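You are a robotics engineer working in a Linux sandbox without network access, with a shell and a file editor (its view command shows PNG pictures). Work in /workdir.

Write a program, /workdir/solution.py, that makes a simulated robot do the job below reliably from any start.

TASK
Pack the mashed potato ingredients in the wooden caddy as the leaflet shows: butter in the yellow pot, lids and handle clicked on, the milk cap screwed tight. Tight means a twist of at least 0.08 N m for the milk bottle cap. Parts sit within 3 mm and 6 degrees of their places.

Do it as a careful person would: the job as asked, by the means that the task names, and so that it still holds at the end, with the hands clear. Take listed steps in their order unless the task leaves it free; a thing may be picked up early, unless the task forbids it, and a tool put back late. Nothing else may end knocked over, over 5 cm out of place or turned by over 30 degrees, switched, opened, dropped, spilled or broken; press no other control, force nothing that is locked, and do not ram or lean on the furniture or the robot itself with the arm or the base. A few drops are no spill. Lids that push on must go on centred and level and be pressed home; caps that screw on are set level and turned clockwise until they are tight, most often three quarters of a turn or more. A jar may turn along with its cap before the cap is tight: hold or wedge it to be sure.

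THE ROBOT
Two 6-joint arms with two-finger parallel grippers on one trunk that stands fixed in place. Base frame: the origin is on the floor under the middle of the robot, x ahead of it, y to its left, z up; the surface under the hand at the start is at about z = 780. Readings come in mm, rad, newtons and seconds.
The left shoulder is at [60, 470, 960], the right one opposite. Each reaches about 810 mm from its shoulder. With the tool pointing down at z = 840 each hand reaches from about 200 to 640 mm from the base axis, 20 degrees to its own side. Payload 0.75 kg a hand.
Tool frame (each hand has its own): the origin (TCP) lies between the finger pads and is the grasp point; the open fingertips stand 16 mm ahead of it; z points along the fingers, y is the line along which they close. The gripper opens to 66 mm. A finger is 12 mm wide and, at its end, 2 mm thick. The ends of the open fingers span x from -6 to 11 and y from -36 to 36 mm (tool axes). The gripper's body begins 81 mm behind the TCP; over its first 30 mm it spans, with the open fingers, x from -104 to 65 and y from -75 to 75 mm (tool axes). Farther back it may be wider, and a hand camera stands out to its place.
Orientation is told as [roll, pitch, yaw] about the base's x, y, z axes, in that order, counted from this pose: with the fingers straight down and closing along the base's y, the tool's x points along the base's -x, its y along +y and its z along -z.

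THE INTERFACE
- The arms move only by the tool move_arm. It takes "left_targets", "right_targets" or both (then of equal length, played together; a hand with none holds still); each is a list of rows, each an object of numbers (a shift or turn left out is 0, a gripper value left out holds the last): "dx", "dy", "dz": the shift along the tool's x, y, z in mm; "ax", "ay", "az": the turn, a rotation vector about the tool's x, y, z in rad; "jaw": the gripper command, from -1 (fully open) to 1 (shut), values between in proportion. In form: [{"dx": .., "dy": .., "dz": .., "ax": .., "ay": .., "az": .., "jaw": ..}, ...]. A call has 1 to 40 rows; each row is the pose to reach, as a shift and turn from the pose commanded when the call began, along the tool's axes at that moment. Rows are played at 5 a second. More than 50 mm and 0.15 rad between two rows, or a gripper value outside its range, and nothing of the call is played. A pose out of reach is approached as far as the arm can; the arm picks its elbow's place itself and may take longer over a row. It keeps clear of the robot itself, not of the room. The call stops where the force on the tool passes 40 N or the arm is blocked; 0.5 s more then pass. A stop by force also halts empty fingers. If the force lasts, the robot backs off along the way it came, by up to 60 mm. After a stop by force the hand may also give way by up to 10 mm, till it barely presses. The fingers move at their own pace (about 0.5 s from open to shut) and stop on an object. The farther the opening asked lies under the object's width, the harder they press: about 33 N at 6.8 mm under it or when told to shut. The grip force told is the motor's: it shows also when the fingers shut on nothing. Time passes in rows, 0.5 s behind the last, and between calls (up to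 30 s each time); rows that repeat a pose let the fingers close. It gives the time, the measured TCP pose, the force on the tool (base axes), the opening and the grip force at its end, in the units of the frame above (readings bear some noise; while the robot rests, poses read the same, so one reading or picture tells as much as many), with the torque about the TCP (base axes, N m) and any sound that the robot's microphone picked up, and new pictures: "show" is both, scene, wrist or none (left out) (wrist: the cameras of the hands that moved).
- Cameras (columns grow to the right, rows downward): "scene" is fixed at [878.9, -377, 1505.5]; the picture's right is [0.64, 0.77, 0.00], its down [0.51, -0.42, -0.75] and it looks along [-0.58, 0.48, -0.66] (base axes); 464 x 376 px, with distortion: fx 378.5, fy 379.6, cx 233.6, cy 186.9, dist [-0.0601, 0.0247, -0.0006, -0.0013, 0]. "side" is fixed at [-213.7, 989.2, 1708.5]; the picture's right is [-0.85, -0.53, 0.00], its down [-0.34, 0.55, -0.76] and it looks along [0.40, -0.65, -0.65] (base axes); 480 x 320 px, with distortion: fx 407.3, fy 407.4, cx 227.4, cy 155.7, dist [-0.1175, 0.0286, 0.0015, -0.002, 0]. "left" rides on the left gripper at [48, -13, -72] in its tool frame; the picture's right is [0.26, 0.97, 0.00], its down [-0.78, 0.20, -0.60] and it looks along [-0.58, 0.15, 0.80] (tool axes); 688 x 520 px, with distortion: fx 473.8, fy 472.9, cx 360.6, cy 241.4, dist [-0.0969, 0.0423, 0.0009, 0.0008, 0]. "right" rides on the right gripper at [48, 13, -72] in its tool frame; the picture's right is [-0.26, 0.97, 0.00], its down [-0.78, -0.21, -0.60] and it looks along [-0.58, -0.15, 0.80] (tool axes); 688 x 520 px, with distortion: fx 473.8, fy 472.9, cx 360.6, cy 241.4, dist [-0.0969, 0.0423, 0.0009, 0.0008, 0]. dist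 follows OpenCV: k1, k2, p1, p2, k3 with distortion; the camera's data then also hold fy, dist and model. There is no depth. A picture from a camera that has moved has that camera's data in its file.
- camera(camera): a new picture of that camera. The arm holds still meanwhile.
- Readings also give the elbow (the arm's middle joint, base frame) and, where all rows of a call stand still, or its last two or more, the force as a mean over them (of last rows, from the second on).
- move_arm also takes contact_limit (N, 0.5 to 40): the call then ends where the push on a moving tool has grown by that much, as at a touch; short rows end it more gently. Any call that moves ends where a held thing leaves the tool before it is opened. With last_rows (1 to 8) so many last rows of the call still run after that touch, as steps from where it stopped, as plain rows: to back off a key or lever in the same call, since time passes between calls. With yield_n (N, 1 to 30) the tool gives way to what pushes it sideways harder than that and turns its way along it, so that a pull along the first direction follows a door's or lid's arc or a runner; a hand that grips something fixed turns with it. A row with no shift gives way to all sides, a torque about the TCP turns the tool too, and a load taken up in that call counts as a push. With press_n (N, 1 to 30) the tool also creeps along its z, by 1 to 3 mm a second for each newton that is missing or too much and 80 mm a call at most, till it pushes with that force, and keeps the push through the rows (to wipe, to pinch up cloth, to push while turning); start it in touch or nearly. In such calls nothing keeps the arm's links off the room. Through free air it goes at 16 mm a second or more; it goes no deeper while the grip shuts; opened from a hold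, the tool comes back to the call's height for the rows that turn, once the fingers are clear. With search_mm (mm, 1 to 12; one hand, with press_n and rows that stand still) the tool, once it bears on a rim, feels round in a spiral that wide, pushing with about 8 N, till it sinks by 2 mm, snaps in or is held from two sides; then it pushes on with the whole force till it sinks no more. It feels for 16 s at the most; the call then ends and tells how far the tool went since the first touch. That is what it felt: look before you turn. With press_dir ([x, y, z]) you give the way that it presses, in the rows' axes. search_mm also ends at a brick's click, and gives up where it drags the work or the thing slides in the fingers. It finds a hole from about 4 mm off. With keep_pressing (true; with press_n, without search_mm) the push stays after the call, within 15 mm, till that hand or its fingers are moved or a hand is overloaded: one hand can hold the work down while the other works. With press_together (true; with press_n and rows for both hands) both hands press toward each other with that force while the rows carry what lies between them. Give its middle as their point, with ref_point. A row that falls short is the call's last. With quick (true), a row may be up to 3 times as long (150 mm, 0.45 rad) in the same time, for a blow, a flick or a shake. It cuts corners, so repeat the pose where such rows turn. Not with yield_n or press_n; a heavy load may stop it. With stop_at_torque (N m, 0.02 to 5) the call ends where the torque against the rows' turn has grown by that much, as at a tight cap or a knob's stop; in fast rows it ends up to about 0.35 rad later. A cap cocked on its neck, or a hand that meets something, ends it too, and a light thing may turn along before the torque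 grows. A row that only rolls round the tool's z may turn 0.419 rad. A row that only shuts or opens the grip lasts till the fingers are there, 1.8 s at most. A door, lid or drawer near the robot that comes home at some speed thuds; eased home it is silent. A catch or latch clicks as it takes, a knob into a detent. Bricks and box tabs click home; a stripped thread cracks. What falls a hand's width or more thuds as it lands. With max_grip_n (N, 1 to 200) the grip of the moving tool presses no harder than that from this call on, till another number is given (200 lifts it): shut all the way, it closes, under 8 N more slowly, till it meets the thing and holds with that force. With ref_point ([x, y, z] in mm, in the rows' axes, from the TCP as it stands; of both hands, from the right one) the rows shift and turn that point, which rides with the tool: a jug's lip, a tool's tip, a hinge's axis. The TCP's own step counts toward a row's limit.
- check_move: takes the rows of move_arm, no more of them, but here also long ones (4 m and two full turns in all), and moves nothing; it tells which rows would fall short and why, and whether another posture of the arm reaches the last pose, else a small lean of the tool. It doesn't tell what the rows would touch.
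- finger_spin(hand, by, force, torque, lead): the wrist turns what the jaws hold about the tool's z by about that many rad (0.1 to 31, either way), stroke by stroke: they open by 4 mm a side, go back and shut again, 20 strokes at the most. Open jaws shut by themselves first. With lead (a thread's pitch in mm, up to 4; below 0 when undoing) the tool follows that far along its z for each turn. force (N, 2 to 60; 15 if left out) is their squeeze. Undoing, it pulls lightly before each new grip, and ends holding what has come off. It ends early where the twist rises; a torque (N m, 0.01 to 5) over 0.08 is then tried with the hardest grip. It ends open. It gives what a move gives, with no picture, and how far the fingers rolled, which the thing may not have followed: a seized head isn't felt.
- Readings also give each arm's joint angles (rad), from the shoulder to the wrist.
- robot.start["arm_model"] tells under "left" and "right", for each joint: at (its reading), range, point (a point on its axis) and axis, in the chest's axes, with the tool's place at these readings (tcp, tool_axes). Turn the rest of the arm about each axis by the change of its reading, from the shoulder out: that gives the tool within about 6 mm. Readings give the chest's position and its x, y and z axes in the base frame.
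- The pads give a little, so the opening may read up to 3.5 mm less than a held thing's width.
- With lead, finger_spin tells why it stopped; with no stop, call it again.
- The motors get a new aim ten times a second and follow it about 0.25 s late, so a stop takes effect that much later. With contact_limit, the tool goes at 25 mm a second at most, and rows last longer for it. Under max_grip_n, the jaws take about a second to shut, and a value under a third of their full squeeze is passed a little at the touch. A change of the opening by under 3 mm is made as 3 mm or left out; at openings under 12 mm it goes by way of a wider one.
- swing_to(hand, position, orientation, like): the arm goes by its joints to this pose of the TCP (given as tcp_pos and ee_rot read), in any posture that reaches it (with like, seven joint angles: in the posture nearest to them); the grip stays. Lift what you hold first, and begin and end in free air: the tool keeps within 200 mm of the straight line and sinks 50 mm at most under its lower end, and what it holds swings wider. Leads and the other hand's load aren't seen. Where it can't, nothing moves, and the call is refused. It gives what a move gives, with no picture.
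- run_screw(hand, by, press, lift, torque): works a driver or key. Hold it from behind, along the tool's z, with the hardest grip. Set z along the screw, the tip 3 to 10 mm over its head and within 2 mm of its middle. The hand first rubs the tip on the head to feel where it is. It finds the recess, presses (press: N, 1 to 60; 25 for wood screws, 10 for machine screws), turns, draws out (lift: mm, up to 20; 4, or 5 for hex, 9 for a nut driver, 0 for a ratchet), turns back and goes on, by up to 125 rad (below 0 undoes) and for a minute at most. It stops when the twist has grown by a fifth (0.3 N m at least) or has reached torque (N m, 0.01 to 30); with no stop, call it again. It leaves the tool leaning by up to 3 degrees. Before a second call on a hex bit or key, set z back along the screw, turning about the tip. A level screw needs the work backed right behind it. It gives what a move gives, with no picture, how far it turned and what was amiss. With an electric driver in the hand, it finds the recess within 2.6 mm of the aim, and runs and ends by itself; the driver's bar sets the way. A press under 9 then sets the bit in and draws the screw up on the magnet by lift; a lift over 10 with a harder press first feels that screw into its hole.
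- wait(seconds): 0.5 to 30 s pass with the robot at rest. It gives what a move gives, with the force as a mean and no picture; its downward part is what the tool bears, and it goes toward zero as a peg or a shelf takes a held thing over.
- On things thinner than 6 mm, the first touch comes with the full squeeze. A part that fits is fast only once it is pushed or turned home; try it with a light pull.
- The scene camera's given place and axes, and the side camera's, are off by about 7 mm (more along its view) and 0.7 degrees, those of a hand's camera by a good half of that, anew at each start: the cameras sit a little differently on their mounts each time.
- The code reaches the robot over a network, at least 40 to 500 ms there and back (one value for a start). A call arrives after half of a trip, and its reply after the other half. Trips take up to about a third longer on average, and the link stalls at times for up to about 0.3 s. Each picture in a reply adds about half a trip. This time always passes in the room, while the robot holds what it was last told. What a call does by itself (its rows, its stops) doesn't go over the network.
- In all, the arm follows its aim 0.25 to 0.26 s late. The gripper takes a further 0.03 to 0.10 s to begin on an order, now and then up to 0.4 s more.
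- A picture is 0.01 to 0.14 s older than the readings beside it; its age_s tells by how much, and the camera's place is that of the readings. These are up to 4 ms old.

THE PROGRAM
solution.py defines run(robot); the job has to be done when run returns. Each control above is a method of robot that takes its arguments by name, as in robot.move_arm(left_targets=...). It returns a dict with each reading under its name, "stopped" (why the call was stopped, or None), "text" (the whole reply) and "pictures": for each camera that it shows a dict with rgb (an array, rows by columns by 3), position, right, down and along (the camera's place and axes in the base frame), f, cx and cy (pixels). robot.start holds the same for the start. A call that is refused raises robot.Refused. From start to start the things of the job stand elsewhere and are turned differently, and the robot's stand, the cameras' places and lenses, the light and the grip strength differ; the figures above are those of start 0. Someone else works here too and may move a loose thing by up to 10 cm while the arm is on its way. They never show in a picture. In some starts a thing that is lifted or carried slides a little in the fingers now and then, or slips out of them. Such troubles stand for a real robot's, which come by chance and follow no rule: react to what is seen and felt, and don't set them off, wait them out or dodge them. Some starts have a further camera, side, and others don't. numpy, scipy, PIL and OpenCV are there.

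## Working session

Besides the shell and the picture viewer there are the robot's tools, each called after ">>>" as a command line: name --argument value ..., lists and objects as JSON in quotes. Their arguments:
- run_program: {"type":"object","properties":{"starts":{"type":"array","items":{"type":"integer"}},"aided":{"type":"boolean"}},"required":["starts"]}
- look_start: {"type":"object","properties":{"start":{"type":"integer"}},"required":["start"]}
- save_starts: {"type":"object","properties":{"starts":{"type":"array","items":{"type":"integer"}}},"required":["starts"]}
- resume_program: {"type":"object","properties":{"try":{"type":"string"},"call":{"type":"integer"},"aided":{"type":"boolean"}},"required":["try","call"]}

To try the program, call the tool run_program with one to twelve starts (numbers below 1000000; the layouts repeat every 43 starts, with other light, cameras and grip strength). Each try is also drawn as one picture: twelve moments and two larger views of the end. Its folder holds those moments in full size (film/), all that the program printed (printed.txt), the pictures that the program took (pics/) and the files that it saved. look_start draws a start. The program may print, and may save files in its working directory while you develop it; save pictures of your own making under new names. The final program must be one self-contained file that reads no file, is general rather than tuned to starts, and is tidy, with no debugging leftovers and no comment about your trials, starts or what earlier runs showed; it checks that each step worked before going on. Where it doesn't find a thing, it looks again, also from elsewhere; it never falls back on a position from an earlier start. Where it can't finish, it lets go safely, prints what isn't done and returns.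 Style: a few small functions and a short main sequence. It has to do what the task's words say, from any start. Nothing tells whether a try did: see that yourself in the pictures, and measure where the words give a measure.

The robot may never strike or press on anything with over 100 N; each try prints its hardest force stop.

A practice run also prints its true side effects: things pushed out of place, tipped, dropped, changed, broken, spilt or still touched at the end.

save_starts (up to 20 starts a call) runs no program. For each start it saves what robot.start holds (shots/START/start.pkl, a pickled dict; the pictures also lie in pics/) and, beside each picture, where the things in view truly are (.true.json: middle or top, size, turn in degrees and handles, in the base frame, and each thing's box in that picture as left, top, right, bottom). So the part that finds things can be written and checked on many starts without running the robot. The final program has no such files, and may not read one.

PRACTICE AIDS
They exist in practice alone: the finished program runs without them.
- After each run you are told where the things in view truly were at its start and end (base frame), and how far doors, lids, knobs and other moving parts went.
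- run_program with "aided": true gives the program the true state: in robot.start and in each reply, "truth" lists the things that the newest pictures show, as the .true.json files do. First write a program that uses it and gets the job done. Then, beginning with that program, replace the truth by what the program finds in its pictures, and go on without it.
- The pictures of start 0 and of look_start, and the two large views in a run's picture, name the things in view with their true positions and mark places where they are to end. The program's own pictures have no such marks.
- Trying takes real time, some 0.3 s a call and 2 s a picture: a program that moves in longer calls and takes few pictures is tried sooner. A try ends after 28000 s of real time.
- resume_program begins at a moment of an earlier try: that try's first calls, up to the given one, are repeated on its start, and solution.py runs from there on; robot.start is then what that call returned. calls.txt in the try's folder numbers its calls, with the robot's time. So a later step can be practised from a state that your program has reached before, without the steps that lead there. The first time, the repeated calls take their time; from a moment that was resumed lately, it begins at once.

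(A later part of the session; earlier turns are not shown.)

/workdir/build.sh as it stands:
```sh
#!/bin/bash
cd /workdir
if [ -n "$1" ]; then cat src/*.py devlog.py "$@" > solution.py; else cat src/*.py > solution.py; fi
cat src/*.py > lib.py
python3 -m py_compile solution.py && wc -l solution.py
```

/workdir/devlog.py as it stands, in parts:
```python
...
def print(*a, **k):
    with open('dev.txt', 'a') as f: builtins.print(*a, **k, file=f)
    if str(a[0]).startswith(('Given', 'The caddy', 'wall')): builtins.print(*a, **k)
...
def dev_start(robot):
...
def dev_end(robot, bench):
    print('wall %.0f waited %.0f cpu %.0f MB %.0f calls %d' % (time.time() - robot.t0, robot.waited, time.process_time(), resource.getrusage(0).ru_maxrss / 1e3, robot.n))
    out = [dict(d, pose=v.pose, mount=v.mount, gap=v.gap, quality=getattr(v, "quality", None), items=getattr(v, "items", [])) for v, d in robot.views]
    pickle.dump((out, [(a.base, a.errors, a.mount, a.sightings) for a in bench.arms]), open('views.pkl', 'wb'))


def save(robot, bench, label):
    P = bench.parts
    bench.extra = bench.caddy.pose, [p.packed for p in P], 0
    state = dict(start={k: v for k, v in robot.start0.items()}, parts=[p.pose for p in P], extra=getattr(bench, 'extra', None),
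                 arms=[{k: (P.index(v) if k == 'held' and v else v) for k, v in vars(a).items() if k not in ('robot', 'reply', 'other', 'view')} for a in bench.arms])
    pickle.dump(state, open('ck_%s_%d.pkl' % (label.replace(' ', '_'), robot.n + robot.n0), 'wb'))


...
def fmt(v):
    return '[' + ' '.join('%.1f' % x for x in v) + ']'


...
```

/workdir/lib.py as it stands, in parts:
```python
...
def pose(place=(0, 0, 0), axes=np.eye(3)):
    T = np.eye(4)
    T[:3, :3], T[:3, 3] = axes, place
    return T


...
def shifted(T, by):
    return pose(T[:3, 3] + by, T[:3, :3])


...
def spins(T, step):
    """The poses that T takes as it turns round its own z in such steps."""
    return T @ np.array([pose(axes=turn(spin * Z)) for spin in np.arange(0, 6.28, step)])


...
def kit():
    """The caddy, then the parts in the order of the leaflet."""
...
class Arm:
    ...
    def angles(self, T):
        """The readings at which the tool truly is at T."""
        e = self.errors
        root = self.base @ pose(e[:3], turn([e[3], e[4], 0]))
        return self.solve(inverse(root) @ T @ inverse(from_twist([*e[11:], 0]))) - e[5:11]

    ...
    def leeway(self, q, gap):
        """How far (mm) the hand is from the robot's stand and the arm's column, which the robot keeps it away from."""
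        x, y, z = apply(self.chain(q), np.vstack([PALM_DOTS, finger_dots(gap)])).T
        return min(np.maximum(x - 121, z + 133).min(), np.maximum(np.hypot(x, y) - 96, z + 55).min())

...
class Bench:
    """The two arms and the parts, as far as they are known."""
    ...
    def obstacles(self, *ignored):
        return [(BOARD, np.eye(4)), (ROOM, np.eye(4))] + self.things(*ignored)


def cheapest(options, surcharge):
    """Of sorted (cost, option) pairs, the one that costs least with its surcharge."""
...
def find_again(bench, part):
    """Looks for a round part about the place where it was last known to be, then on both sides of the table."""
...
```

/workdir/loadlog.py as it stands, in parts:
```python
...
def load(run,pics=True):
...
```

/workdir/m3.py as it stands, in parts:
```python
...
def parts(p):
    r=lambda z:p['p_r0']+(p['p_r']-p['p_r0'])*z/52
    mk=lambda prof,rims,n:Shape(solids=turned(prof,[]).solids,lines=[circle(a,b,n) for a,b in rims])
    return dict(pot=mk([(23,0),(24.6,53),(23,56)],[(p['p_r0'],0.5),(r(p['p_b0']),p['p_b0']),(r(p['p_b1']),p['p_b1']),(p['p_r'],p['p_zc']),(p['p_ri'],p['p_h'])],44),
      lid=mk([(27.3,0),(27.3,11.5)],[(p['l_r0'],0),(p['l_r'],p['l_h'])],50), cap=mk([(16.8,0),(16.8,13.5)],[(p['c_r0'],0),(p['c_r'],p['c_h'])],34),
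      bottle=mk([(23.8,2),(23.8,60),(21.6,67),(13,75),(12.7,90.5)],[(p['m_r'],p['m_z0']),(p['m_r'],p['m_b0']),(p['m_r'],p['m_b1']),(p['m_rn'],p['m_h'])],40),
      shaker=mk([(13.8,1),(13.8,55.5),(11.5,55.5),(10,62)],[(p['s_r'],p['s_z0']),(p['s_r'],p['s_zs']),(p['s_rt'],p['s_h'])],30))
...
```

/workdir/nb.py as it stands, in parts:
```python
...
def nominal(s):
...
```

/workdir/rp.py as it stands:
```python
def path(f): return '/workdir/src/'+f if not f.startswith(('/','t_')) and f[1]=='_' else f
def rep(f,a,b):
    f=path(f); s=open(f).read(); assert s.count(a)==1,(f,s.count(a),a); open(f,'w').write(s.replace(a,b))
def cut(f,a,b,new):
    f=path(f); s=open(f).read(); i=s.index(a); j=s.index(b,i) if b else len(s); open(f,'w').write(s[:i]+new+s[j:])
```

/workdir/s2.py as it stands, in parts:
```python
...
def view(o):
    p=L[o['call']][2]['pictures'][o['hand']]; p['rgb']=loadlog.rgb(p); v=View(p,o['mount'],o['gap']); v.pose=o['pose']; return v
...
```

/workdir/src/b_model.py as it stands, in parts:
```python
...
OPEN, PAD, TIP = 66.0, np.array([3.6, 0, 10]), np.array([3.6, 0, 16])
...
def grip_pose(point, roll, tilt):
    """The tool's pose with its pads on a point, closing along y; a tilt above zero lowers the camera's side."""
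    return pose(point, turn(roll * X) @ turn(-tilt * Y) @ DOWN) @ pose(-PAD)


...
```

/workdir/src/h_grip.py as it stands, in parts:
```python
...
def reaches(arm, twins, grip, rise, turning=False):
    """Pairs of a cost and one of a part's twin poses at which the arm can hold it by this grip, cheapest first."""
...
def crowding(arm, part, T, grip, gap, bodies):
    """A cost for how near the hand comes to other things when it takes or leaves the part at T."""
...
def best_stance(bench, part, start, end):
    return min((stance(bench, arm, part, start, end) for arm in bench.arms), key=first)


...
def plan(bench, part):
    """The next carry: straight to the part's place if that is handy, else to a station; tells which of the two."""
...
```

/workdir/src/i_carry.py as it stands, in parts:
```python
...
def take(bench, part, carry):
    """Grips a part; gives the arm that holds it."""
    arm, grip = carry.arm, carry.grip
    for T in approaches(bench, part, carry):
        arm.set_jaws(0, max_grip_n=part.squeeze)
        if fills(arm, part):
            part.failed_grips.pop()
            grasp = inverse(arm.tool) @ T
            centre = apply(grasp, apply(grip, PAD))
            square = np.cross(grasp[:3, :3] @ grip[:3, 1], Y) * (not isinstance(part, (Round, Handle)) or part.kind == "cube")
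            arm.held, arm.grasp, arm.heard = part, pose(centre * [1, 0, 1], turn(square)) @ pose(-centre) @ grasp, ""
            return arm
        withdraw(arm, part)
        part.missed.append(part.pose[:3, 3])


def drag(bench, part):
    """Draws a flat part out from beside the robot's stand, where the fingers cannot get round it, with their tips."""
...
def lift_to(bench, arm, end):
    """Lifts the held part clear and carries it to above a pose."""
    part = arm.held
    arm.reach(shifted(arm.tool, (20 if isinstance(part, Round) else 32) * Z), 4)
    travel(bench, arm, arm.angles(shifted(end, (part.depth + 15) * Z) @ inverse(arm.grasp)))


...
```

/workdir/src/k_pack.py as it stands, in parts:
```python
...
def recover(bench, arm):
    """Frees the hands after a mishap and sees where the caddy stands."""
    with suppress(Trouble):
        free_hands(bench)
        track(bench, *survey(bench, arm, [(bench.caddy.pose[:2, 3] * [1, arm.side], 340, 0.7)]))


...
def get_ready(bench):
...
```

```bash
cd /workdir && cat devlog.py t_c.py t_f.py t_d.py; cat p6.py nb.py off.py
```

```text
import pickle, time, resource, numpy as np
import builtins
def print(*a, **k):
    with open('dev.txt', 'a') as f: builtins.print(*a, **k, file=f)
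    if str(a[0]).startswith(('Given', 'The caddy', 'wall')): builtins.print(*a, **k)
class Logged:
    def __init__(s,robot):
        s._r=robot; s.Refused=robot.Refused; s.start=robot.start; s._f=open('log.pkl','wb'); s._put("start",{},robot.start); s.n=0; s.n0=0; s.waited=0; s.t0=time.time(); s.limit=globals().get("WALL",3600); s.start0=robot.start
    def _put(s,name,kw,o):
        d={k:v for k,v in o.items() if k!='pictures'}
        d['pictures']={c:{**{k:v for k,v in p.items() if k!='rgb'},'sig':p['rgb'][::40,::40].copy()} for c,p in o.get('pictures',{}).items()}
        pickle.dump((name,kw,d),s._f); s._f.flush()
    def note(s,**kw):
        pickle.dump(('note',kw,{}),s._f); s._f.flush()
    def __getattr__(s,name):
        f=getattr(s._r,name)
        def call(**kw):
            t=time.time(); o=f(**kw); o['wall']=time.time()-t; s.waited+=o['wall']; s.n+=1; s._put(name,kw,o)
            if time.time()-s.t0>s.limit: raise KeyboardInterrupt('wall limit')
            return o
        return call


class Light:
    def __init__(s, v):
        for k in ('pose', 'mount', 'gap', 'quality', 'items'):
            if hasattr(v, k): setattr(s, k, getattr(v, k))


def dev_start(robot):
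    np.set_printoptions(suppress=True, precision=2, linewidth=200)
    robot = Logged(robot); snap = Arm.snap; robot.views = []
    def keep(arm):
        if robot.views:
            for k, (w, d) in enumerate(robot.views[:-3]):
                if isinstance(w, View): robot.views[k] = (Light(w), d)
        v = snap(arm); robot.views.append((v, dict(hand=arm.hand, q=arm.joints, call=robot.n, tag=getattr(robot, 'tag', None) if 'tag' in robot.__dict__ else None, tool=arm.tool, held=arm.held and arm.held.name, grasp=arm.grasp))); return v
    Arm.snap = keep
    return robot


def dev_end(robot, bench):
    print('wall %.0f waited %.0f cpu %.0f MB %.0f calls %d' % (time.time() - robot.t0, robot.waited, time.process_time(), resource.getrusage(0).ru_maxrss / 1e3, robot.n))
    out = [dict(d, pose=v.pose, mount=v.mount, gap=v.gap, quality=getattr(v, "quality", None), items=getattr(v, "items", [])) for v, d in robot.views]
    pickle.dump((out, [(a.base, a.errors, a.mount, a.sightings) for a in bench.arms]), open('views.pkl', 'wb'))


def save(robot, bench, label):
    P = bench.parts
    bench.extra = bench.caddy.pose, [p.packed for p in P], 0
    state = dict(start={k: v for k, v in robot.start0.items()}, parts=[p.pose for p in P], extra=getattr(bench, 'extra', None),
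                 arms=[{k: (P.index(v) if k == 'held' and v else v) for k, v in vars(a).items() if k not in ('robot', 'reply', 'other', 'view')} for a in bench.arms])
    pickle.dump(state, open('ck_%s_%d.pkl' % (label.replace(' ', '_'), robot.n + robot.n0), 'wb'))


def restore(robot, run, call):
    import glob
    state = pickle.load(open(glob.glob('/workdir/runs/%s*/ck_*_%d.pkl' % (run, call))[0], 'rb'))
    now, robot.start = robot.start, state['start']
    robot.start0, robot.n0 = state['start'], call
    bench = Bench(robot)
    for p, T in zip(bench.parts, state['parts']): p.pose = T
    for a, d in zip(bench.arms, state['arms']):
        d.pop('play', 0); d.pop('heard', 0); vars(a).update(d); a.held = None if d['held'] is None else bench.parts[d['held']]
        if a.hand + '_tcp_pos' in now: a.read(now)
    if state['extra']:
        bench.caddy.pose, packed, _ = state['extra']
        for p, k in zip(bench.parts, packed): p.packed = k
    if abs(np.linalg.svd(bench.caddy.pose[:3, :3])[1] - 1).max() > 1e-9:
        bench.caddy.pose = levelled(bench.caddy.pose, 0)
        for p in bench.parts:
            if p.packed: p.pose = p.goal
    for a in bench.arms: a.view.mount = a.mount
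    return bench


def truth_of(reply, origin):
    return {t['name']: (np.array(t['centre']) - origin, t['tilt'], t['yaw']) for t in reply.get('truth', [])}


def state(arm, goal, label=''):
    r = arm.reply; h = arm.hand
    print('   %-8s' % label, np.round(to_twist(inverse(goal) @ arm.tool @ arm.grasp) * [1, 1, 1, 57, 57, 57], 1), 'F', np.round(r[h + '_force']), 'gap %.1f' % arm.gap, ' '.join(l for l in r['text'].split('\n') if not l.startswith(('left', 'right', 'time', 'chest', 'truth')))[:200])


def log_moves(robot):
    play = Arm.play; robot.moves = []
    def logged(arm, path, *a, **k):
        start, lag = arm.joints, arm.lag
        ok = play(arm, path, *a, **k)
        robot.moves.append((arm.hand, start, lag, np.array(path), arm.joints, k, arm.held and arm.held.name, arm.reply['time']))
        pickle.dump(robot.moves, open('moves.pkl', 'wb'))
        return ok
    Arm.play = logged


def true_of(arm, name, origin):
    return [(np.array(t['centre']) - origin, t['tilt'], t['yaw']) for t in arm.reply.get('truth', []) if t['name'] == name]


DEG = np.array([1, 1, 1, 57.3, 57.3, 57.3])


def fmt(v):
    return '[' + ' '.join('%.1f' % x for x in v) + ']'


def note(view, label, part, fit, guess=None):
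    guess = part.pose if guess is None else guess
    if label: print('    %s %s q%.2f n%d' % (label, part.name, fit.quality, fit.count), fmt(to_twist(inverse(pose(guess[:3, 3])) @ fit.pose @ inverse(pose(axes=guess[:3, :3]))) * DEG))
    view.items = getattr(view, 'items', []) + [(part.name, fit.pose)]


def extra(arm):
    r = arm.reply
    return ' | '.join(l for l in r['text'].split('\n') if not l.startswith(('left_', 'right_', 'left joints', 'right joints', 'time', 'chest', 'truth')))[:250]


def tell(label, twist, arm):
    print('   ', label, fmt(np.array(twist) * DEG), 'F', fmt(arm.reply[arm.hand + '_force']), 'gap %.1f' % arm.gap, extra(arm))


def at(label, arm, goal):
    T = arm.tool @ arm.grasp
    tell(label, to_twist(inverse(pose(goal[:3, 3])) @ T @ inverse(pose(axes=levelled(T, 0)[:3, :3]))), arm)


TRUE_NAMES = {'yellow pot': 'butter pot', 'green pot': 'celery leaves pot', 'blue pot': 'cream cheese pot', 'purple pot': 'garlic pot', 'butter': 'butter cube', 'milk bottle': 'small milk bottle', 'milk cap': 'milk bottle cap', 'salt': 'salt shaker', 'pepper': 'pepper shaker'}


def truth(bench, part):
    T = bench.arms[0].reply.get('truth', [])
    L = [t for t in T if t['name'] == 'long divider']
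    name = TRUE_NAMES.get(part.name, part.name.replace(' lid', ' pot lid'))
    for t in T:
        if t['name'] == name and L:
            a = np.radians((L[0]['yaw'] + 180) % 180 - 90)
            c = turn(-a * Z) @ (np.array(t['centre']) - L[0]['centre'])
            print('    TRUE', part.name, fmt([c[0], c[1], t['foot_top_z'][0] - 792, t['foot_top_z'][1] - 792]), 'tilt', t['tilt'])


def yaws(arm):
    r = arm.call([{}], show='scene')
    T = {t['name']: t for t in r.get('truth', [])}
    print('     ', *['%s %s z%s yaw %s tilt %s;' % (n[-6:], T[n]['centre'][:2], T[n]['foot_top_z'][0] - 792, T[n]['yaw'], T[n]['tilt']) for n in ('small milk bottle', 'milk bottle cap') if n in T])


WALL = 7500
real_run, real_pack = run, pack


def run(robot):
    global pack, Bench
    robot = dev_start(robot); bench = Bench(robot); Bench = lambda robot: bench
    def pack(bench, part, *a):
        if not part.packed: save(robot, bench, part.name)
        real_pack(bench, part, *a)
    try:
        real_run(robot)
    finally:
        dev_end(robot, bench)


WALL = 7500


def run(robot):
    import os, re, zlib
    seed = zlib.crc32(robot.start['pictures']['left']['rgb'].tobytes()); rnd = np.random.default_rng(seed)
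    print('cwd', os.getcwd(), seed)
    robot = dev_start(robot); bench = Bench(robot); P = {p.name: p for p in bench.parts}
    try:
        get_ready(bench); save(robot, bench, 'ready')
        cap = P['milk cap']
        if cap.pose[1, 3] < -425 and cap.pose[0, 3] < -95:
            for p in bench.parts[:13]:
                if p.name == 'milk bottle': home = p.pose; p.pose = p.goal
            for attempt in range(5):
                try:
                    if cap.pose is None: find_again(bench, cap)
                    carry, direct = plan(bench, cap); P['milk bottle'].pose = home
                    q = carry.arm.angles(carry.start @ carry.grip) if carry.grip is not None else None
                    print('CAP', fmt(cap.pose[:3, 3]), direct, '%.2f' % carry.cost, carry.gap, q is not None and (np.round((carry.start @ carry.grip)[:3, :3], 2).tolist(), carry.arm.leeway(q, round(carry.gap))))
                    arm = take(bench, cap, carry)
                    lift_to(bench, arm, shifted(cap.pose, [0, 0, 10])); print('CAP lifted', arm.gap, attempt)
                    break
                except Trouble as t:
                    print('Trying again', t); recover(bench, bench.arms[1])
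                finally:
                    P['milk bottle'].pose = P['milk bottle'].goal
            return
        for part in bench.parts[:2]:
            carry, direct = plan(bench, part); arm = take(bench, part, carry)
            arm.reach(shifted(arm.tool, 30 * Z), 4)
            by, roll = rnd.choice([-1, 1]) * rnd.uniform(2, 8), rnd.uniform(-0.15, 0.15)
            T = part.pose @ pose([0, by, 30], turn(roll * X)) @ inverse(arm.grasp)
            if arm.room(arm.angles(T)) > -0.05: arm.reach(T, 4)
            arm.set_jaws(OPEN); arm.held = None
            arm.reach(shifted(arm.tool, 15 * Z), 4)
            print('DROP', part.name, by, roll); save(robot, bench, 'drop')
            x, y = part.pose[:2, 3]; part.pose = None
            views = survey(bench, bench.arms[1], [((x, abs(y)), 300, heading) for heading in (0, 0.75, 1.5)])
            print('   views up to call', robot.n, [t for t in arm.reply.get('truth', []) if 'divider' in t['name']])
    finally:
        dev_end(robot, bench)


CK = '037_start3', 72, 1
GROW = (0.35 + 0.65 * SHARES) * SWAY


def v1(part, near, far, roll=0.08):
    middle = (near + far) / 2
    if not part.slots[0] and middle > 35:
        return (0, 0, 41, 0, 41), (0, 0, 28, 0, 29), SWAY * (1.2, 2.5, 0, 2.5, 0), 0
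    if near > 21:
        return (-1, 0, 25, 0, 30), (1, 0, 12, 0, 26), GROW * (0, 7, 0, 0, 0), roll
    if far > 21:
        return (1.5, 0, min(near, 16), 0, min(far, 26)), (1.5, 0, 12, 0, 9), GROW * (0, 0, 0, 9, 0), roll * 0.7
    return (0, 0, near, 0, far), (0, 0, -6, 0, -6), SWAY * (0, 2, 0, 2, 0), 0


def v2(part, near, far, roll=0.06):
    middle = (near + far) / 2
    if not part.slots[0] and middle > 35:
        return (0, 0, 41, 0, 41), (0, 0, 26, 0, 27), SWAY * (1.2, 2.5, 0, 2.5, 0), 0
    if near > 21 or far > 21:
        C = (0.35 + 0.65 * SHARES) * np.cos(7 * np.pi * SHARES)
        return (0, 0, min(near, 26), 0, min(far, 28)), (0, 0, 7, 0, 7), GROW * (0, 6, 0, 6, 0) + C * (2, 2, 0, -2, 0), roll
    return (0, 0, near, 0, far), (0, 0, -6, 0, -6), SWAY * (0, 2, 0, 2, 0), 0


VARIANTS = {'v1': v1, 'v1flat': partial(v1, roll=0), 'v2': v2}


def trial(bench, arm, part, move):
    out = []
    for attempt in range(9):
        if not watch(bench, arm, arm.other):
            observe(bench, arm.other, part, 0.6 * np.cos(2 * attempt)); out.append('?')
            continue
        goal = min(spins(part.goal, np.pi), key=lambda T: T[:3, 0] @ (T - arm.base)[:3, 3])
        now = inverse(goal) @ arm.tool @ arm.grasp
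        flip = pose(axes=turn(np.pi * (now[0, 0] < 0) * Z))
        ends = apply(now @ flip, np.outer([part.half, -part.half], X))
        out.append('(%.0f|%.0f,%.0f|%.0f,%.0f)' % (ends[0, 0] - part.half, *ends[0, 1:], *ends[1, 1:]))
        if ends[:, 2].max() < 5:
            break
        start, end, wander, roll = move(part, *ends[:, 2])
        rub(arm, lambda *numbers: goal @ askew(part, *numbers) @ pose(axes=turn(roll * X)) @ flip, start, end, wander)
    return out, goal @ flip


def run(robot):
    robot = dev_start(robot); bench = restore(robot, *CK[:2]); part = bench.parts[CK[2]]
    try:
        carry, direct = plan(bench, part)
        arm = take(bench, part, carry); lift_to(bench, arm, carry.end); observe(bench, arm.other, part, 0)
        g0 = None
        for k in range(12):
            name = list(VARIANTS)[k % len(VARIANTS)]
            c0 = bench.caddy.pose
            out, goal = trial(bench, arm, part, VARIANTS[name])
            g0 = arm.grasp if g0 is None else g0
            print('RES', name, len(out) - 1, ' '.join(out), 'drift', fmt((to_twist(inverse(c0) @ bench.caddy.pose) * DEG)[[0, 1, 5]]), 'pivot', fmt((to_twist(inverse(g0) @ arm.grasp) * DEG)[[0, 2, 4]]))
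            drift = levelled(bench.caddy.pose, 0)
            if strides(np.eye(4), drift, 8, 0.06) > 1:
                arm.reach(inverse(drift) @ arm.tool, 2); move_caddy(bench, np.eye(4)); watch(bench, arm, arm.other)
                goal = inverse(drift) @ goal; goal = bench.caddy.pose @ goal
            bring(arm, goal, 50)
    finally:
        dev_end(robot, bench)
from nb import *
b,o=nominal(32)
P={p.name:p for p in b.parts}
P['salt top'].pose=pose([-80,-330,0]); P['pepper top'].pose=pose([-80,-385,0])
for p in b.parts:
    if p.name=='milk cap': break
    p.pose=p.goal; p.packed=True
cap=P['milk cap']; print(cap.pose[:3,3])
c,d=plan(b,cap); T=c.start@c.grip
print(c.cost,d,c.arm.hand,T.round(2),c.arm.angles(T),c.arm.room(c.arm.angles(T)))
pd=apply(T,PALM_DOTS)+o; print('palm',pd.min(0),pd.max(0))
pickle.dump((T,o),open('v/cap32.pkl','wb'))
"""nominal bench for a start from shots/"""
from dv import *
import lib, tr, time
lib.fmt=lambda v: np.round(v,1)
def nominal(s):
    st=pickle.load(open('shots/%d/start.pkl'%s,'rb'))
    class R: start=st; Refused=Exception
    b=Bench(R); o=tr.origin(s)+[-0.5,0,0]
    for a in b.arms: a.base=pose(a.shoulder-o); a.joints=a.home.copy()
    TP=true_parts(s)
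    for p in b.parts:
        if p.name in TP:
            c,tilt,yaw,z=TP[p.name]; p.pose=pose([c[0],c[1],z])
    return b,o
if __name__=='__main__':
    for s in range(42):
        b,o=nominal(s); print(s,o[:2].round(),[a.base[:3,3].round() for a in b.arms])
"""offline bench at a given call of a run (parts from the last checkpoint before it)"""
from dv import *
import re
def bench_at(r,call):
    d=rundir(r); L=loadlog.load(d,False)
    f=max((f for f in glob.glob(d+'/ck_*') if int(re.findall(r'(\d+)\.pkl',f)[0])<=call),key=lambda f:int(re.findall(r'(\d+)\.pkl',f)[0]))
    st=pickle.load(open(f,'rb'))
    class R: start=st['start']; Refused=Exception
    b=Bench(R)
    for p,T in zip(b.parts,st['parts']): p.pose=T
    for a,dd in zip(b.arms,st['arms']):
        vars(a).update(dd); a.held=None; a.read(L[call][2]); a.view.mount=a.mount
    b.caddy.pose,packed,_=st['extra']
    for p,k in zip(b.parts,packed): p.packed=k
    b.views=pickle.load(open(d+'/views.pkl','rb'))[0]; b.L=L
    return b
```

```bash
cd /workdir && cp t_f.py t_f_old.py && python3 - <<'EOF'
from rp import *
rep('i_carry.py','''(not isinstance(part, (Round, Handle)) or part.kind == "cube")''','''isinstance(part, (Divider, Cube))''')
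EOF
cat > t_f.py <<'EOF'


WALL = 7500


def run(robot):
    robot = dev_start(robot); bench = Bench(robot); P = {p.name: p for p in bench.parts}
    try:
        get_ready(bench); save(robot, bench, 'ready')
        cap = P['milk cap']; home = P['milk bottle'].pose
        for attempt in range(5):
            try:
                if cap.pose is None: find_again(bench, cap)
                print('CAP at', fmt(cap.pose[:3, 3]))
                if best_stance(bench, cap, cap.pose, cap.pose).cost == np.inf:
                    drag(bench, cap)
                P['milk bottle'].pose = P['milk bottle'].goal
                carry, direct = plan(bench, cap); P['milk bottle'].pose = home
                q = carry.arm.angles(carry.start @ carry.grip) if carry.grip is not None else None
                print('CAP', fmt(cap.pose[:3, 3]), direct, '%.2f' % carry.cost, q is not None and (np.round((carry.start @ carry.grip)[:3, :3], 2).tolist(), carry.arm.leeway(q, 49)))
                arm = take(bench, cap, carry)
                lift_to(bench, arm, shifted(cap.pose, [0, 0, 10])); print('CAP lifted', arm.gap, attempt)
                break
            except Trouble as t:
                print('Trying again', t); recover(bench, bench.arms[1])
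    finally:
        dev_end(robot, bench)
EOF
./build.sh t_f.py
cat > p6.py <<'EOF'
from nb import *
b,o=nominal(32)
P={p.name:p for p in b.parts}
P['salt top'].pose=pose([-80,-330,0]); P['pepper top'].pose=pose([-80,-385,0])
cap=P['milk cap']; print(cap.pose[:3,3])
t=time.time(); print(best_stance(b,cap,cap.pose,cap.pose).cost,time.time()-t)
arm=b.arms[1]; bodies=b.obstacles(cap)
for tilt in (-0.4,-0.2,0,0.2,0.4):
    grip = grip_pose((cap.height + 14) * Z, 0, tilt)
    twins = reaches(arm, spins(cap.pose, np.pi / 12), grip, 25)
    cost, start = cheapest(twins, lambda T: crowding(arm, cap, T, grip, OPEN, bodies))
    print(tilt,cost,start is not None and ((start@grip).round(2).tolist(), arm.leeway(arm.angles(start@grip),66)))
EOF
python3 p6.py
```

```text
2130 solution.py
[-107. -441.  -12.]
inf 1.5223450660705566
-0.4 0.1587405701731909 ([[-0.89, -0.26, -0.38, -100.04], [-0.24, 0.97, -0.1, -439.13], [0.39, 0.0, -0.92, 23.51], [0.0, 0.0, 0.0, 1.0]], np.float64(14.480275682319046))
-0.2 0.07040802653905176 ([[-0.98, 0.0, -0.2, -101.49], [0.0, 1.0, 0.0, -441.0], [0.2, 0.0, -0.98, 24.79], [0.0, 0.0, 0.0, 1.0]], np.float64(12.496042208249975))
0 0.6122874128449862 ([[-0.97, 0.26, 0.0, -103.52], [0.26, 0.97, 0.0, -441.93], [0.0, 0.0, -1.0, 25.7], [0.0, 0.0, 0.0, 1.0]], np.float64(4.060632084169242))
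0.2 0.5627089247111638 ([[0.95, -0.26, -0.19, -108.49], [-0.25, -0.97, 0.05, -440.6], [-0.2, 0.0, -0.98, 26.22], [0.0, 0.0, 0.0, 1.0]], np.float64(7.182093589707847))
0.4 inf False
```

>>> run_program --starts '[32,75,118]' --aided true

```text
start 32: the program ran to its end; ended at 286 s after 87 calls; force stops 0; side effects: caddy milk cap is still touched; picture: runs/052_start32/film.png
truly, at the start (base frame, mm): long divider middle [460.0, -230.0, 811.0], turned -90.0 degrees; short divider middle [415.0, -230.0, 811.0], turned -90.0 degrees; short divider middle [370.0, -230.0, 811.0], turned -90.0 degrees; garlic pot middle [223.0, 413.0, 820.0], turned 91.0 degrees; celery leaves pot middle [253.0, 340.0, 820.0], turned -90.0 degrees; cream cheese pot middle [253.0, 255.0, 820.0], turned -90.0 degrees; butter pot middle [352.0, 439.0, 820.0], turned -156.0 degrees; butter cube middle [343.0, 340.0, 804.0], turned -78.0 degrees; small milk bottle middle [263.0, -145.0, 837.0], turned -90.0 degrees; salt shaker middle [308.0, -270.0, 823.0], turned -90.0 degrees; pepper shaker middle [314.0, -411.0, 811.0], turned -126.0 degrees; purple pot lid middle [433.0, 340.0, 798.0], turned -90.0 degrees; green pot lid middle [343.0, 255.0, 798.0], turned -90.0 degrees; blue pot lid middle [433.0, 425.0, 798.0], turned -90.0 degrees; yellow pot lid middle [433.0, 255.0, 798.0], turned -90.0 degrees; milk bottle cap middle [211.0, -391.0, 787.0], turned 14.0 degrees
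truly, at the end (base frame, mm): long divider middle [460.0, -230.0, 811.0], turned -90.0 degrees; short divider middle [415.0, -230.0, 811.0], turned -90.0 degrees; short divider middle [370.0, -230.0, 811.0], turned -90.0 degrees; garlic pot middle [223.0, 413.0, 820.0], turned 91.0 degrees; celery leaves pot middle [253.0, 340.0, 820.0], turned -90.0 degrees; cream cheese pot middle [253.0, 255.0, 820.0], turned -90.0 degrees; butter pot middle [352.0, 439.0, 820.0], turned -156.0 degrees; butter cube middle [343.0, 340.0, 804.0], turned -78.0 degrees; small milk bottle middle [263.0, -145.0, 837.0], turned -90.0 degrees; salt shaker middle [308.0, -270.0, 823.0], turned -90.0 degrees; pepper shaker middle [314.0, -411.0, 811.0], turned -126.0 degrees; purple pot lid middle [433.0, 340.0, 798.0], turned -90.0 degrees; green pot lid middle [343.0, 255.0, 798.0], turned -90.0 degrees; blue pot lid middle [433.0, 425.0, 798.0], turned -90.0 degrees; yellow pot lid middle [433.0, 255.0, 798.0], turned -90.0 degrees; milk bottle cap middle [247.0, -405.0, 821.0], turned -2.0 degrees
wall 323 waited 246 cpu 66 MB 304 calls 87

start 75: the program ran to its end; ended at 275 s after 86 calls; force stops 0; side effects: caddy milk cap is still touched; picture: runs/052_start75/film.png
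truly, at the start (base frame, mm): long divider middle [460.0, -230.0, 811.0], turned -90.0 degrees; short divider middle [415.0, -230.0, 811.0], turned -90.0 degrees; short divider middle [370.0, -230.0, 811.0], turned -90.0 degrees; garlic pot middle [223.0, 413.0, 820.0], turned 91.0 degrees; celery leaves pot middle [253.0, 340.0, 820.0], turned -90.0 degrees; cream cheese pot middle [253.0, 255.0, 820.0], turned -90.0 degrees; butter pot middle [352.0, 439.0, 820.0], turned -156.0 degrees; butter cube middle [343.0, 340.0, 804.0], turned -78.0 degrees; small milk bottle middle [263.0, -145.0, 837.0], turned -90.0 degrees; salt shaker middle [308.0, -270.0, 823.0], turned -90.0 degrees; pepper shaker middle [314.0, -411.0, 811.0], turned -126.0 degrees; purple pot lid middle [433.0, 340.0, 798.0], turned -90.0 degrees; green pot lid middle [343.0, 255.0, 798.0], turned -90.0 degrees; blue pot lid middle [433.0, 425.0, 798.0], turned -90.0 degrees; yellow pot lid middle [433.0, 255.0, 798.0], turned -90.0 degrees; milk bottle cap middle [211.0, -391.0, 787.0], turned 14.0 degrees
truly, at the end (base frame, mm): long divider middle [460.0, -230.0, 811.0], turned -90.0 degrees; short divider middle [415.0, -230.0, 811.0], turned -90.0 degrees; short divider middle [370.0, -230.0, 811.0], turned -90.0 degrees; garlic pot middle [223.0, 413.0, 820.0], turned 91.0 degrees; celery leaves pot middle [253.0, 340.0, 820.0], turned -90.0 degrees; cream cheese pot middle [253.0, 255.0, 820.0], turned -90.0 degrees; butter pot middle [352.0, 439.0, 820.0], turned -156.0 degrees; butter cube middle [343.0, 340.0, 804.0], turned -78.0 degrees; small milk bottle middle [263.0, -145.0, 837.0], turned -90.0 degrees; salt shaker middle [308.0, -270.0, 823.0], turned -90.0 degrees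; pepper shaker middle [314.0, -411.0, 811.0], turned -126.0 degrees; purple pot lid middle [433.0, 340.0, 798.0], turned -90.0 degrees; green pot lid middle [343.0, 255.0, 798.0], turned -90.0 degrees; blue pot lid middle [433.0, 425.0, 798.0], turned -90.0 degrees; yellow pot lid middle [433.0, 255.0, 798.0], turned -90.0 degrees; milk bottle cap middle [247.0, -404.0, 824.0], turned -17.0 degrees
wall 325 waited 243 cpu 67 MB 305 calls 86

start 118: the program ran to its end; ended at 279 s after 86 calls; force stops 0; side effects: caddy milk cap is still touched; picture: runs/052_start118/film.png
truly, at the start (base frame, mm): long divider middle [460.0, -230.0, 811.0], turned -90.0 degrees; short divider middle [415.0, -230.0, 811.0], turned -90.0 degrees; short divider middle [370.0, -230.0, 811.0], turned -90.0 degrees; garlic pot middle [223.0, 413.0, 820.0], turned 91.0 degrees; celery leaves pot middle [253.0, 340.0, 820.0], turned -90.0 degrees; cream cheese pot middle [253.0, 255.0, 820.0], turned -90.0 degrees; butter pot middle [352.0, 439.0, 820.0], turned -156.0 degrees; butter cube middle [343.0, 340.0, 804.0], turned -78.0 degrees; small milk bottle middle [263.0, -145.0, 837.0], turned -90.0 degrees; salt shaker middle [308.0, -270.0, 823.0], turned -90.0 degrees; pepper shaker middle [314.0, -411.0, 811.0], turned -126.0 degrees; purple pot lid middle [433.0, 340.0, 798.0], turned -90.0 degrees; green pot lid middle [343.0, 255.0, 798.0], turned -90.0 degrees; blue pot lid middle [433.0, 425.0, 798.0], turned -90.0 degrees; yellow pot lid middle [433.0, 255.0, 798.0], turned -90.0 degrees; milk bottle cap middle [211.0, -391.0, 787.0], turned 14.0 degrees
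truly, at the end (base frame, mm): long divider middle [460.0, -230.0, 811.0], turned -90.0 degrees; short divider middle [415.0, -230.0, 811.0], turned -90.0 degrees; short divider middle [370.0, -230.0, 811.0], turned -90.0 degrees; garlic pot middle [223.0, 413.0, 820.0], turned 91.0 degrees; celery leaves pot middle [253.0, 340.0, 820.0], turned -90.0 degrees; cream cheese pot middle [253.0, 255.0, 820.0], turned -90.0 degrees; butter pot middle [352.0, 439.0, 820.0], turned -156.0 degrees; butter cube middle [343.0, 340.0, 804.0], turned -78.0 degrees; small milk bottle middle [263.0, -145.0, 837.0], turned -90.0 degrees; salt shaker middle [308.0, -270.0, 823.0], turned -90.0 degrees; pepper shaker middle [314.0, -411.0, 811.0], turned -126.0 degrees; purple pot lid middle [433.0, 340.0, 798.0], turned -90.0 degrees; green pot lid middle [343.0, 255.0, 798.0], turned -90.0 degrees; blue pot lid middle [433.0, 425.0, 798.0], turned -90.0 degrees; yellow pot lid middle [433.0, 255.0, 798.0], turned -90.0 degrees; milk bottle cap middle [246.0, -405.0, 824.0], turned -2.0 degrees
wall 311 waited 245 cpu 55 MB 299 calls 86
```

```bash
cd /workdir && for s in 32 75 118; do echo == $s; grep -v '^    seek\|^mount' runs/052_start$s/dev.txt; done
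```

```text
== 32
CAP at [-107.6 -441.0 -11.6]
    spot milk cap q0.89 n54 [-1.2 -0.3 1.0 0.0 0.1 -0.0]
    grip [-0.4 -0.7 0.9 0.2 -0.0 0.1] F [0.6 -0.7 -1.2] gap 48.8 
    dragged [-31.4 -21.5 -1.2 -0.2 0.2 0.2] F [-1.8 1.5 3.3] gap 10.0 
CAP [-72.0 -456.8 -10.7] True 0.05 ([[-0.9, -0.44, -0.08], [-0.44, 0.9, -0.04], [0.09, -0.0, -1.0]], np.float64(31.187616518961875))
    spot milk cap q0.93 n56 [0.6 1.6 0.1 -0.0 0.0 0.0]
    grip [-0.2 -0.3 -0.9 0.1 -0.2 0.1] F [1.9 0.5 0.1] gap 48.8 
CAP lifted 33.2 0
wall 323 waited 246 cpu 66 MB 304 calls 87
== 75
CAP at [-107.3 -441.2 -12.2]
    spot milk cap q0.93 n54 [-0.2 -0.0 0.9 0.0 0.1 -0.0]
    grip [-0.7 0.0 0.3 -0.2 -0.2 0.1] F [-0.3 -0.7 -1.7] gap 49.0 
    dragged [-38.8 -6.1 -2.0 -0.4 0.1 0.1] F [-3.1 2.0 6.4] gap 10.1 
CAP [-70.7 -456.8 -11.3] True 0.08 ([[-0.94, -0.34, -0.08], [-0.34, 0.94, -0.03], [0.09, -0.0, -1.0]], np.float64(34.8483511646443))
    spot milk cap q0.94 n56 [-1.8 2.3 0.4 0.0 0.0 0.0]
    grip [0.2 1.0 0.3 -0.0 0.3 0.2] F [-0.1 -0.4 -1.3] gap 49.0 
CAP lifted 33.8 0
wall 325 waited 243 cpu 67 MB 305 calls 86
== 118
CAP at [-107.4 -441.3 -12.0]
    spot milk cap q0.90 n54 [-0.8 0.5 1.0 0.1 0.0 -0.0]
    grip [0.9 0.1 -0.6 0.2 -0.1 0.3] F [0.0 0.2 -1.0] gap 48.9 
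    dragged [-31.0 -21.1 -0.6 -0.1 0.1 0.1] F [-2.9 0.5 7.7] gap 9.9 
CAP [-71.4 -456.4 -11.1] True 0.06 ([[-0.9, -0.42, -0.08], [-0.42, 0.91, -0.04], [0.09, 0.0, -1.0]], np.float64(31.49097806959577))
    spot milk cap q0.93 n55 [-1.8 0.4 -0.2 -0.0 0.0 0.0]
    grip [0.5 0.5 0.9 -0.0 0.3 -0.1] F [0.6 0.5 -1.3] gap 48.9 
CAP lifted 33.4 0
wall 311 waited 245 cpu 55 MB 299 calls 86
```

```bash
cd /workdir && nproc && free -g | head -2 && cat > p10.py <<'EOF'
import os; os.environ['OMP_NUM_THREADS']='1'; os.environ['OPENBLAS_NUM_THREADS']='1'
from nb import *
import multiprocessing as mp
def one(s):
    b,o=nominal(s); out=[]
    for p in b.parts:
        if p.pose is None or p.kind in ('divider','handle'):
            p.pose=p.goal; p.packed=True; continue
        c,d=plan(b,p)
        if c.cost>1.5 or not d:
            out.append('%s %.1f %s %s'%(p.name,c.cost,'' if d else 'relay',p.pose[:3,3].round()))
        p.pose=p.goal; p.packed=True
    return s,out
if __name__=='__main__':
    with mp.Pool(int(sys.argv[1])) as P:
        for s,out in P.imap(one,range(42)): print(s,'; '.join(out),flush=True)
EOF
timeout 560 python3 p10.py 3
```

```text
2
               total        used        free      shared  buff/cache   available
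Mem:               3           0           3           0           0           3Traceback (most recent call last):
  File "/workdir/p10.py", line 15, in <module>
    with mp.Pool(int(sys.argv[1])) as P:
                     ^^^
NameError: name 'sys' is not defined. Did you forget to import 'sys'?
```

```bash
cd /workdir && sed -i 's/^import os;/import os,sys;/' p10.py && timeout 570 python3 p10.py 2
```

```text
0 
1 
2 
3 yellow pot 1.8  [ 25. 375.   0.]; butter 2.4  [ 25. 290.   0.]; yellow lid 2.2  [115. 205.   0.]
4 
5 
6 
7 
8 
9 blue lid inf  [ 88. 425. -17.]
10 
11 
12 
13 yellow pot 3.5  [ 41. 375.   0.]; butter 0.0 relay [ 25. 290.   0.]; yellow lid 1.0 relay [115. 205.   0.]
14 
15 blue lid inf  [105. 428. -16.]
16 blue lid inf  [114. 425. -14.]
17 
18 
19 
20 
21 
22 
23 
24 
25 
26 blue lid inf  [128. 429. -14.]
27 
28 
29 
30 
31 blue lid inf  [118. 424. -16.]
32 milk cap inf  [-107. -441.  -12.]
33 
34 
35 blue lid inf  [107. 428. -15.]
36 
37 blue lid inf  [128. 428. -13.]
38 
39 
40 
41 
```

```bash
cd /workdir && ls runs | tr '\n' ' '; cat > p11.py <<'EOF'
import os,sys; os.environ['OMP_NUM_THREADS']='1'; os.environ['OPENBLAS_NUM_THREADS']='1'
from off import *
import lib
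lib.fmt=lambda v: np.round(v,1)
for d in sorted(glob.glob('runs/04[0-5]*')):
    for f in glob.glob(d+'/ck_*_lid_*')+glob.glob(d+'/ck_*_top_*')+glob.glob(d+'/ck_*_cap_*'):
        name=' '.join(os.path.basename(f).split('_')[1:-1]); call=int(f[:-4].split('_')[-1])
        st=pickle.load(open(f,'rb')); P=kit()[1:]
        k=[p.name for p in P].index(name); T=st['parts'][k]
        if T is None or (T[2,2]>0.99 and T[2,3]>-3): continue
        class R: start=st['start']; Refused=Exception
        b=Bench(R)
        for p,TT in zip(b.parts,st['parts']): p.pose=TT
        for a,dd in zip(b.arms,st['arms']): vars(a).update(dd); a.held=None; a.view.mount=a.mount
        b.caddy.pose,packed,_=st['extra']
        for p,kk in zip(b.parts,packed): p.packed=kk
        p=b.parts[k]
        c0=best_stance(b,p,p.pose,p.pose).cost; c,dd=plan(b,p)
        print(d,name,T[:3,3].round(),np.degrees(np.arccos(T[2,2])).round(),'%.2f %.2f'%(c0,c.cost),dd,flush=True)
EOF
timeout 560 python3 p11.py
```

```text
004_start0 005_start11 005_start2 006_start2 007_start2 008_start0 008_start3 009_start14 009_start6 010_start6 011_start3 012_start0 012_start15 012_start16 012_start20 012_start22 012_start27 012_start4 012_start9 013_start6 014_start6 015_start6 016_start6 017_start14 017_start6 018_start14 018_start6 019_start6 020_start6 021_start6 022_start6 023_start6 024_start6 025_start6 026_start6 027_start6 028_start6 029_start6 030_start6 031_start6 032_start6 033_start6 034_start6 035_start6 036_start14 036_start6 037_start0 037_start20 037_start3 037_start9 038_start3 039_start16 039_start20 039_start3 039_start9 040_start0 040_start13 040_start16 040_start18 040_start20 040_start25 040_start3 040_start9 041_start1 041_start15 041_start21 041_start22 041_start27 041_start4 041_start46 041_start52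 041_start56 042_start10 042_start11 042_start12 042_start17 042_start19 042_start2 042_start5 042_start7 042_start8 042_start95 043_start10 043_start11 043_start17 043_start19 043_start23 043_start24 043_start26 043_start28 043_start29 043_start68 044_start11 044_start29 044_start45 044_start48 044_start50 044_start51 044_start53 044_start55 044_start57 044_start59 044_start61 044_start63 045_start44 045_start47 045_start49 045_start51 045_start54 045_start58 045_start60 045_start61 045_start62 045_start64 045_start65 045_start66 046_start30 046_start31 046_start32 046_start33 046_start34 046_start35 046_start36 046_start37 046_start38 046_start39 046_start40 046_start41 048_start32 049_start32 050_start32 051_start118 051_start32 051_start45 051_start49 051_start59 051_start64 051_start75 051_start77 052_start118 052_start32 052_start75 runs/040_start0 milk cap [ -59. -433.   -5.] 23.0 0.27 0.30 True
runs/040_start16 blue lid [114. 423.  -1.] 21.0 0.14 0.35 True
runs/040_start16 salt top [ -30. -457.  -12.] 0.0 0.01 0.13 True
runs/040_start18 pepper top [  29. -467.  -11.] 0.0 0.00 0.12 True
runs/040_start20 salt top [ 111. -467.  -12.] 0.0 0.33 0.31 True
runs/040_start25 pepper top [   8. -489.  -12.] 0.0 0.00 0.16 True
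runs/040_start25 salt top [  62. -477.  -12.] 0.0 0.00 0.19 True
runs/040_start3 salt top [ -78. -454.  -12.] 0.0 0.03 0.14 True
runs/040_start9 blue lid [ 88. 422.  -1.] 24.0 0.23 0.32 True
runs/040_start9 pepper top [  11. -458.  -12.] 0.0 0.00 0.26 True
runs/041_start1 salt top [-101. -425.   -5.] 36.0 0.51 0.50 True
runs/041_start15 blue lid [105. 426.  -2.] 18.0 0.07 0.29 True
runs/041_start21 pepper top [ -76. -476.  -12.] 0.0 0.06 0.18 True
runs/041_start27 pepper top [ -81. -468.  -11.] 0.0 0.00 0.44 True
runs/041_start27 salt top [  -7. -485.  -11.] 0.0 0.00 0.51 True
runs/041_start4 salt top [  61. -464.  -11.] 0.0 0.00 0.12 True
runs/041_start4 milk cap [ -72. -480.  -12.] 0.0 0.01 0.01 True
runs/041_start46 salt top [ -78. -454.  -12.] 0.0 0.03 0.16 True
runs/041_start56 salt top [-111. -484.  -11.] 0.0 0.00 0.13 True
runs/041_start56 milk cap [ -52. -449.  -12.] 0.0 0.18 0.14 True
runs/042_start12 pepper top [  53. -474.  -12.] 0.0 0.00 0.11 True
runs/042_start17 salt top [  21. -513.  -11.] 0.0 0.00 0.12 True
runs/042_start17 pepper top [ -30. -460.  -11.] 0.0 0.00 0.10 True
runs/042_start2 salt top [  74. -467.  -12.] 0.0 0.02 0.19 True
runs/042_start5 pepper top [ -68. -453.  -11.] 0.0 0.05 0.15 True
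runs/042_start7 salt top [  80. -426.   -4.] 36.0 0.43 0.42 True
runs/042_start7 milk cap [ -61. -446.  -12.] 0.0 0.61 0.37 True
runs/042_start8 milk cap [ -51. -473.  -12.] 0.0 0.00 0.58 True
runs/042_start95 blue lid [ 88. 422.  -0.] 24.0 0.22 0.31 True
runs/042_start95 salt top [  11. -458.  -11.] 0.0 0.00 0.48 True
runs/043_start10 salt top [ -50. -521.  -12.] 0.0 0.02 0.13 True
runs/043_start11 pepper top [ -54. -446.  -11.] 0.0 0.11 0.22 True
runs/043_start11 salt top [  39. -522.  -11.] 0.0 0.00 0.11 True
runs/043_start17 pepper top [ -30. -461.  -11.] 0.0 0.00 0.11 True
runs/043_start17 salt top [  21. -513.  -11.] 0.0 0.00 0.11 True
runs/043_start19 salt top [ -40. -459.  -12.] 0.0 0.00 0.12 True
runs/043_start23 salt top [  70. -443.  -12.] 0.0 0.09 0.24 True
runs/043_start23 pepper top [ -40. -523.  -13.] 0.0 0.02 0.11 True
runs/043_start24 salt top [  59. -471.  -12.] 0.0 0.00 0.13 True
runs/043_start26 blue lid [128. 427.  -2.] 20.0 0.16 0.29 True
runs/043_start26 pepper top [ -43. -455.  -11.] 0.0 0.01 0.16 True
runs/043_start26 salt top [-102. -454.  -12.] 0.0 0.01 0.34 True
runs/043_start28 milk cap [ -70. -459.  -12.] 0.0 0.04 0.02 True
runs/043_start68 pepper top [   8. -490.  -13.] 0.0 0.00 0.21 True
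runs/043_start68 salt top [  62. -478.  -13.] 0.0 0.01 0.28 True
runs/044_start11 pepper top [ -53. -446.  -11.] 0.0 0.12 0.22 True
runs/044_start11 salt top [  39. -523.  -12.] 0.0 0.00 0.10 True
runs/044_start29 salt top [-102. -424.   -3.] 39.0 0.36 0.50 True
runs/044_start45 pepper top [  74. -467.  -12.] 0.0 0.02 0.12 True
runs/044_start48 pepper top [ -70. -453.  -12.] 0.0 0.06 0.15 True
runs/044_start50 salt top [  80. -425.   -4.] 36.0 0.34 0.43 True
runs/044_start50 milk cap [ -61. -446.  -12.] 0.0 0.64 0.38 True
runs/044_start51 milk cap [ -51. -473.  -12.] 0.0 0.00 0.58 True
runs/044_start53 pepper top [ -49. -520.  -11.] 0.0 0.02 0.17 True
runs/044_start55 salt top [  53. -474.  -12.] 0.0 0.00 0.11 True
runs/044_start57 salt top [  82. -424.   -3.] 39.0 0.32 0.49 True
runs/044_start57 milk cap [ -47. -451.  -13.] 0.0 0.16 0.07 True
runs/044_start59 blue lid [114. 422.  -2.] 23.0 0.21 0.34 True
runs/044_start59 pepper top [ -30. -457.  -11.] 0.0 0.00 0.11 True
runs/044_start61 pepper top [  29. -467.  -12.] 0.0 0.00 0.52 True
runs/044_start63 salt top [ 111. -467.  -12.] 0.0 0.34 0.28 True
runs/045_start44 salt top [-100. -425.   -3.] 37.0 0.37 0.46 True
runs/045_start47 salt top [  61. -464.  -11.] 0.0 0.00 0.12 True
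runs/045_start47 milk cap [ -72. -479.  -11.] 0.0 0.01 0.01 True
runs/045_start49 pepper top [  66. -458.  -12.] 0.0 0.01 0.13 True
runs/045_start49 salt top [ -94. -485.  -11.] 0.0 0.01 0.14 True
runs/045_start51 milk cap [ -50. -473.  -12.] 0.0 0.00 0.58 True
runs/045_start54 salt top [  38. -523.  -12.] 0.0 0.00 0.11 True
runs/045_start54 pepper top [ -54. -446.  -11.] 0.0 0.10 0.18 True
runs/045_start58 blue lid [106. 426.  -3.] 19.0 0.09 0.30 True
runs/045_start60 salt top [  21. -513.  -11.] 0.0 0.00 0.12 True
runs/045_start60 pepper top [ -30. -460.  -11.] 0.0 0.00 0.12 True
runs/045_start61 pepper top [  29. -467.  -11.] 0.0 0.00 0.14 True
runs/045_start62 salt top [ -40. -459.  -12.] 0.0 0.00 0.12 True
runs/045_start64 pepper top [ -76. -476.  -12.] 0.0 0.06 0.20 True
runs/045_start66 salt top [ -40. -523.  -12.] 0.0 0.02 0.34 True
runs/045_start66 pepper top [  70. -443.  -12.] 0.0 0.08 0.15 True
```

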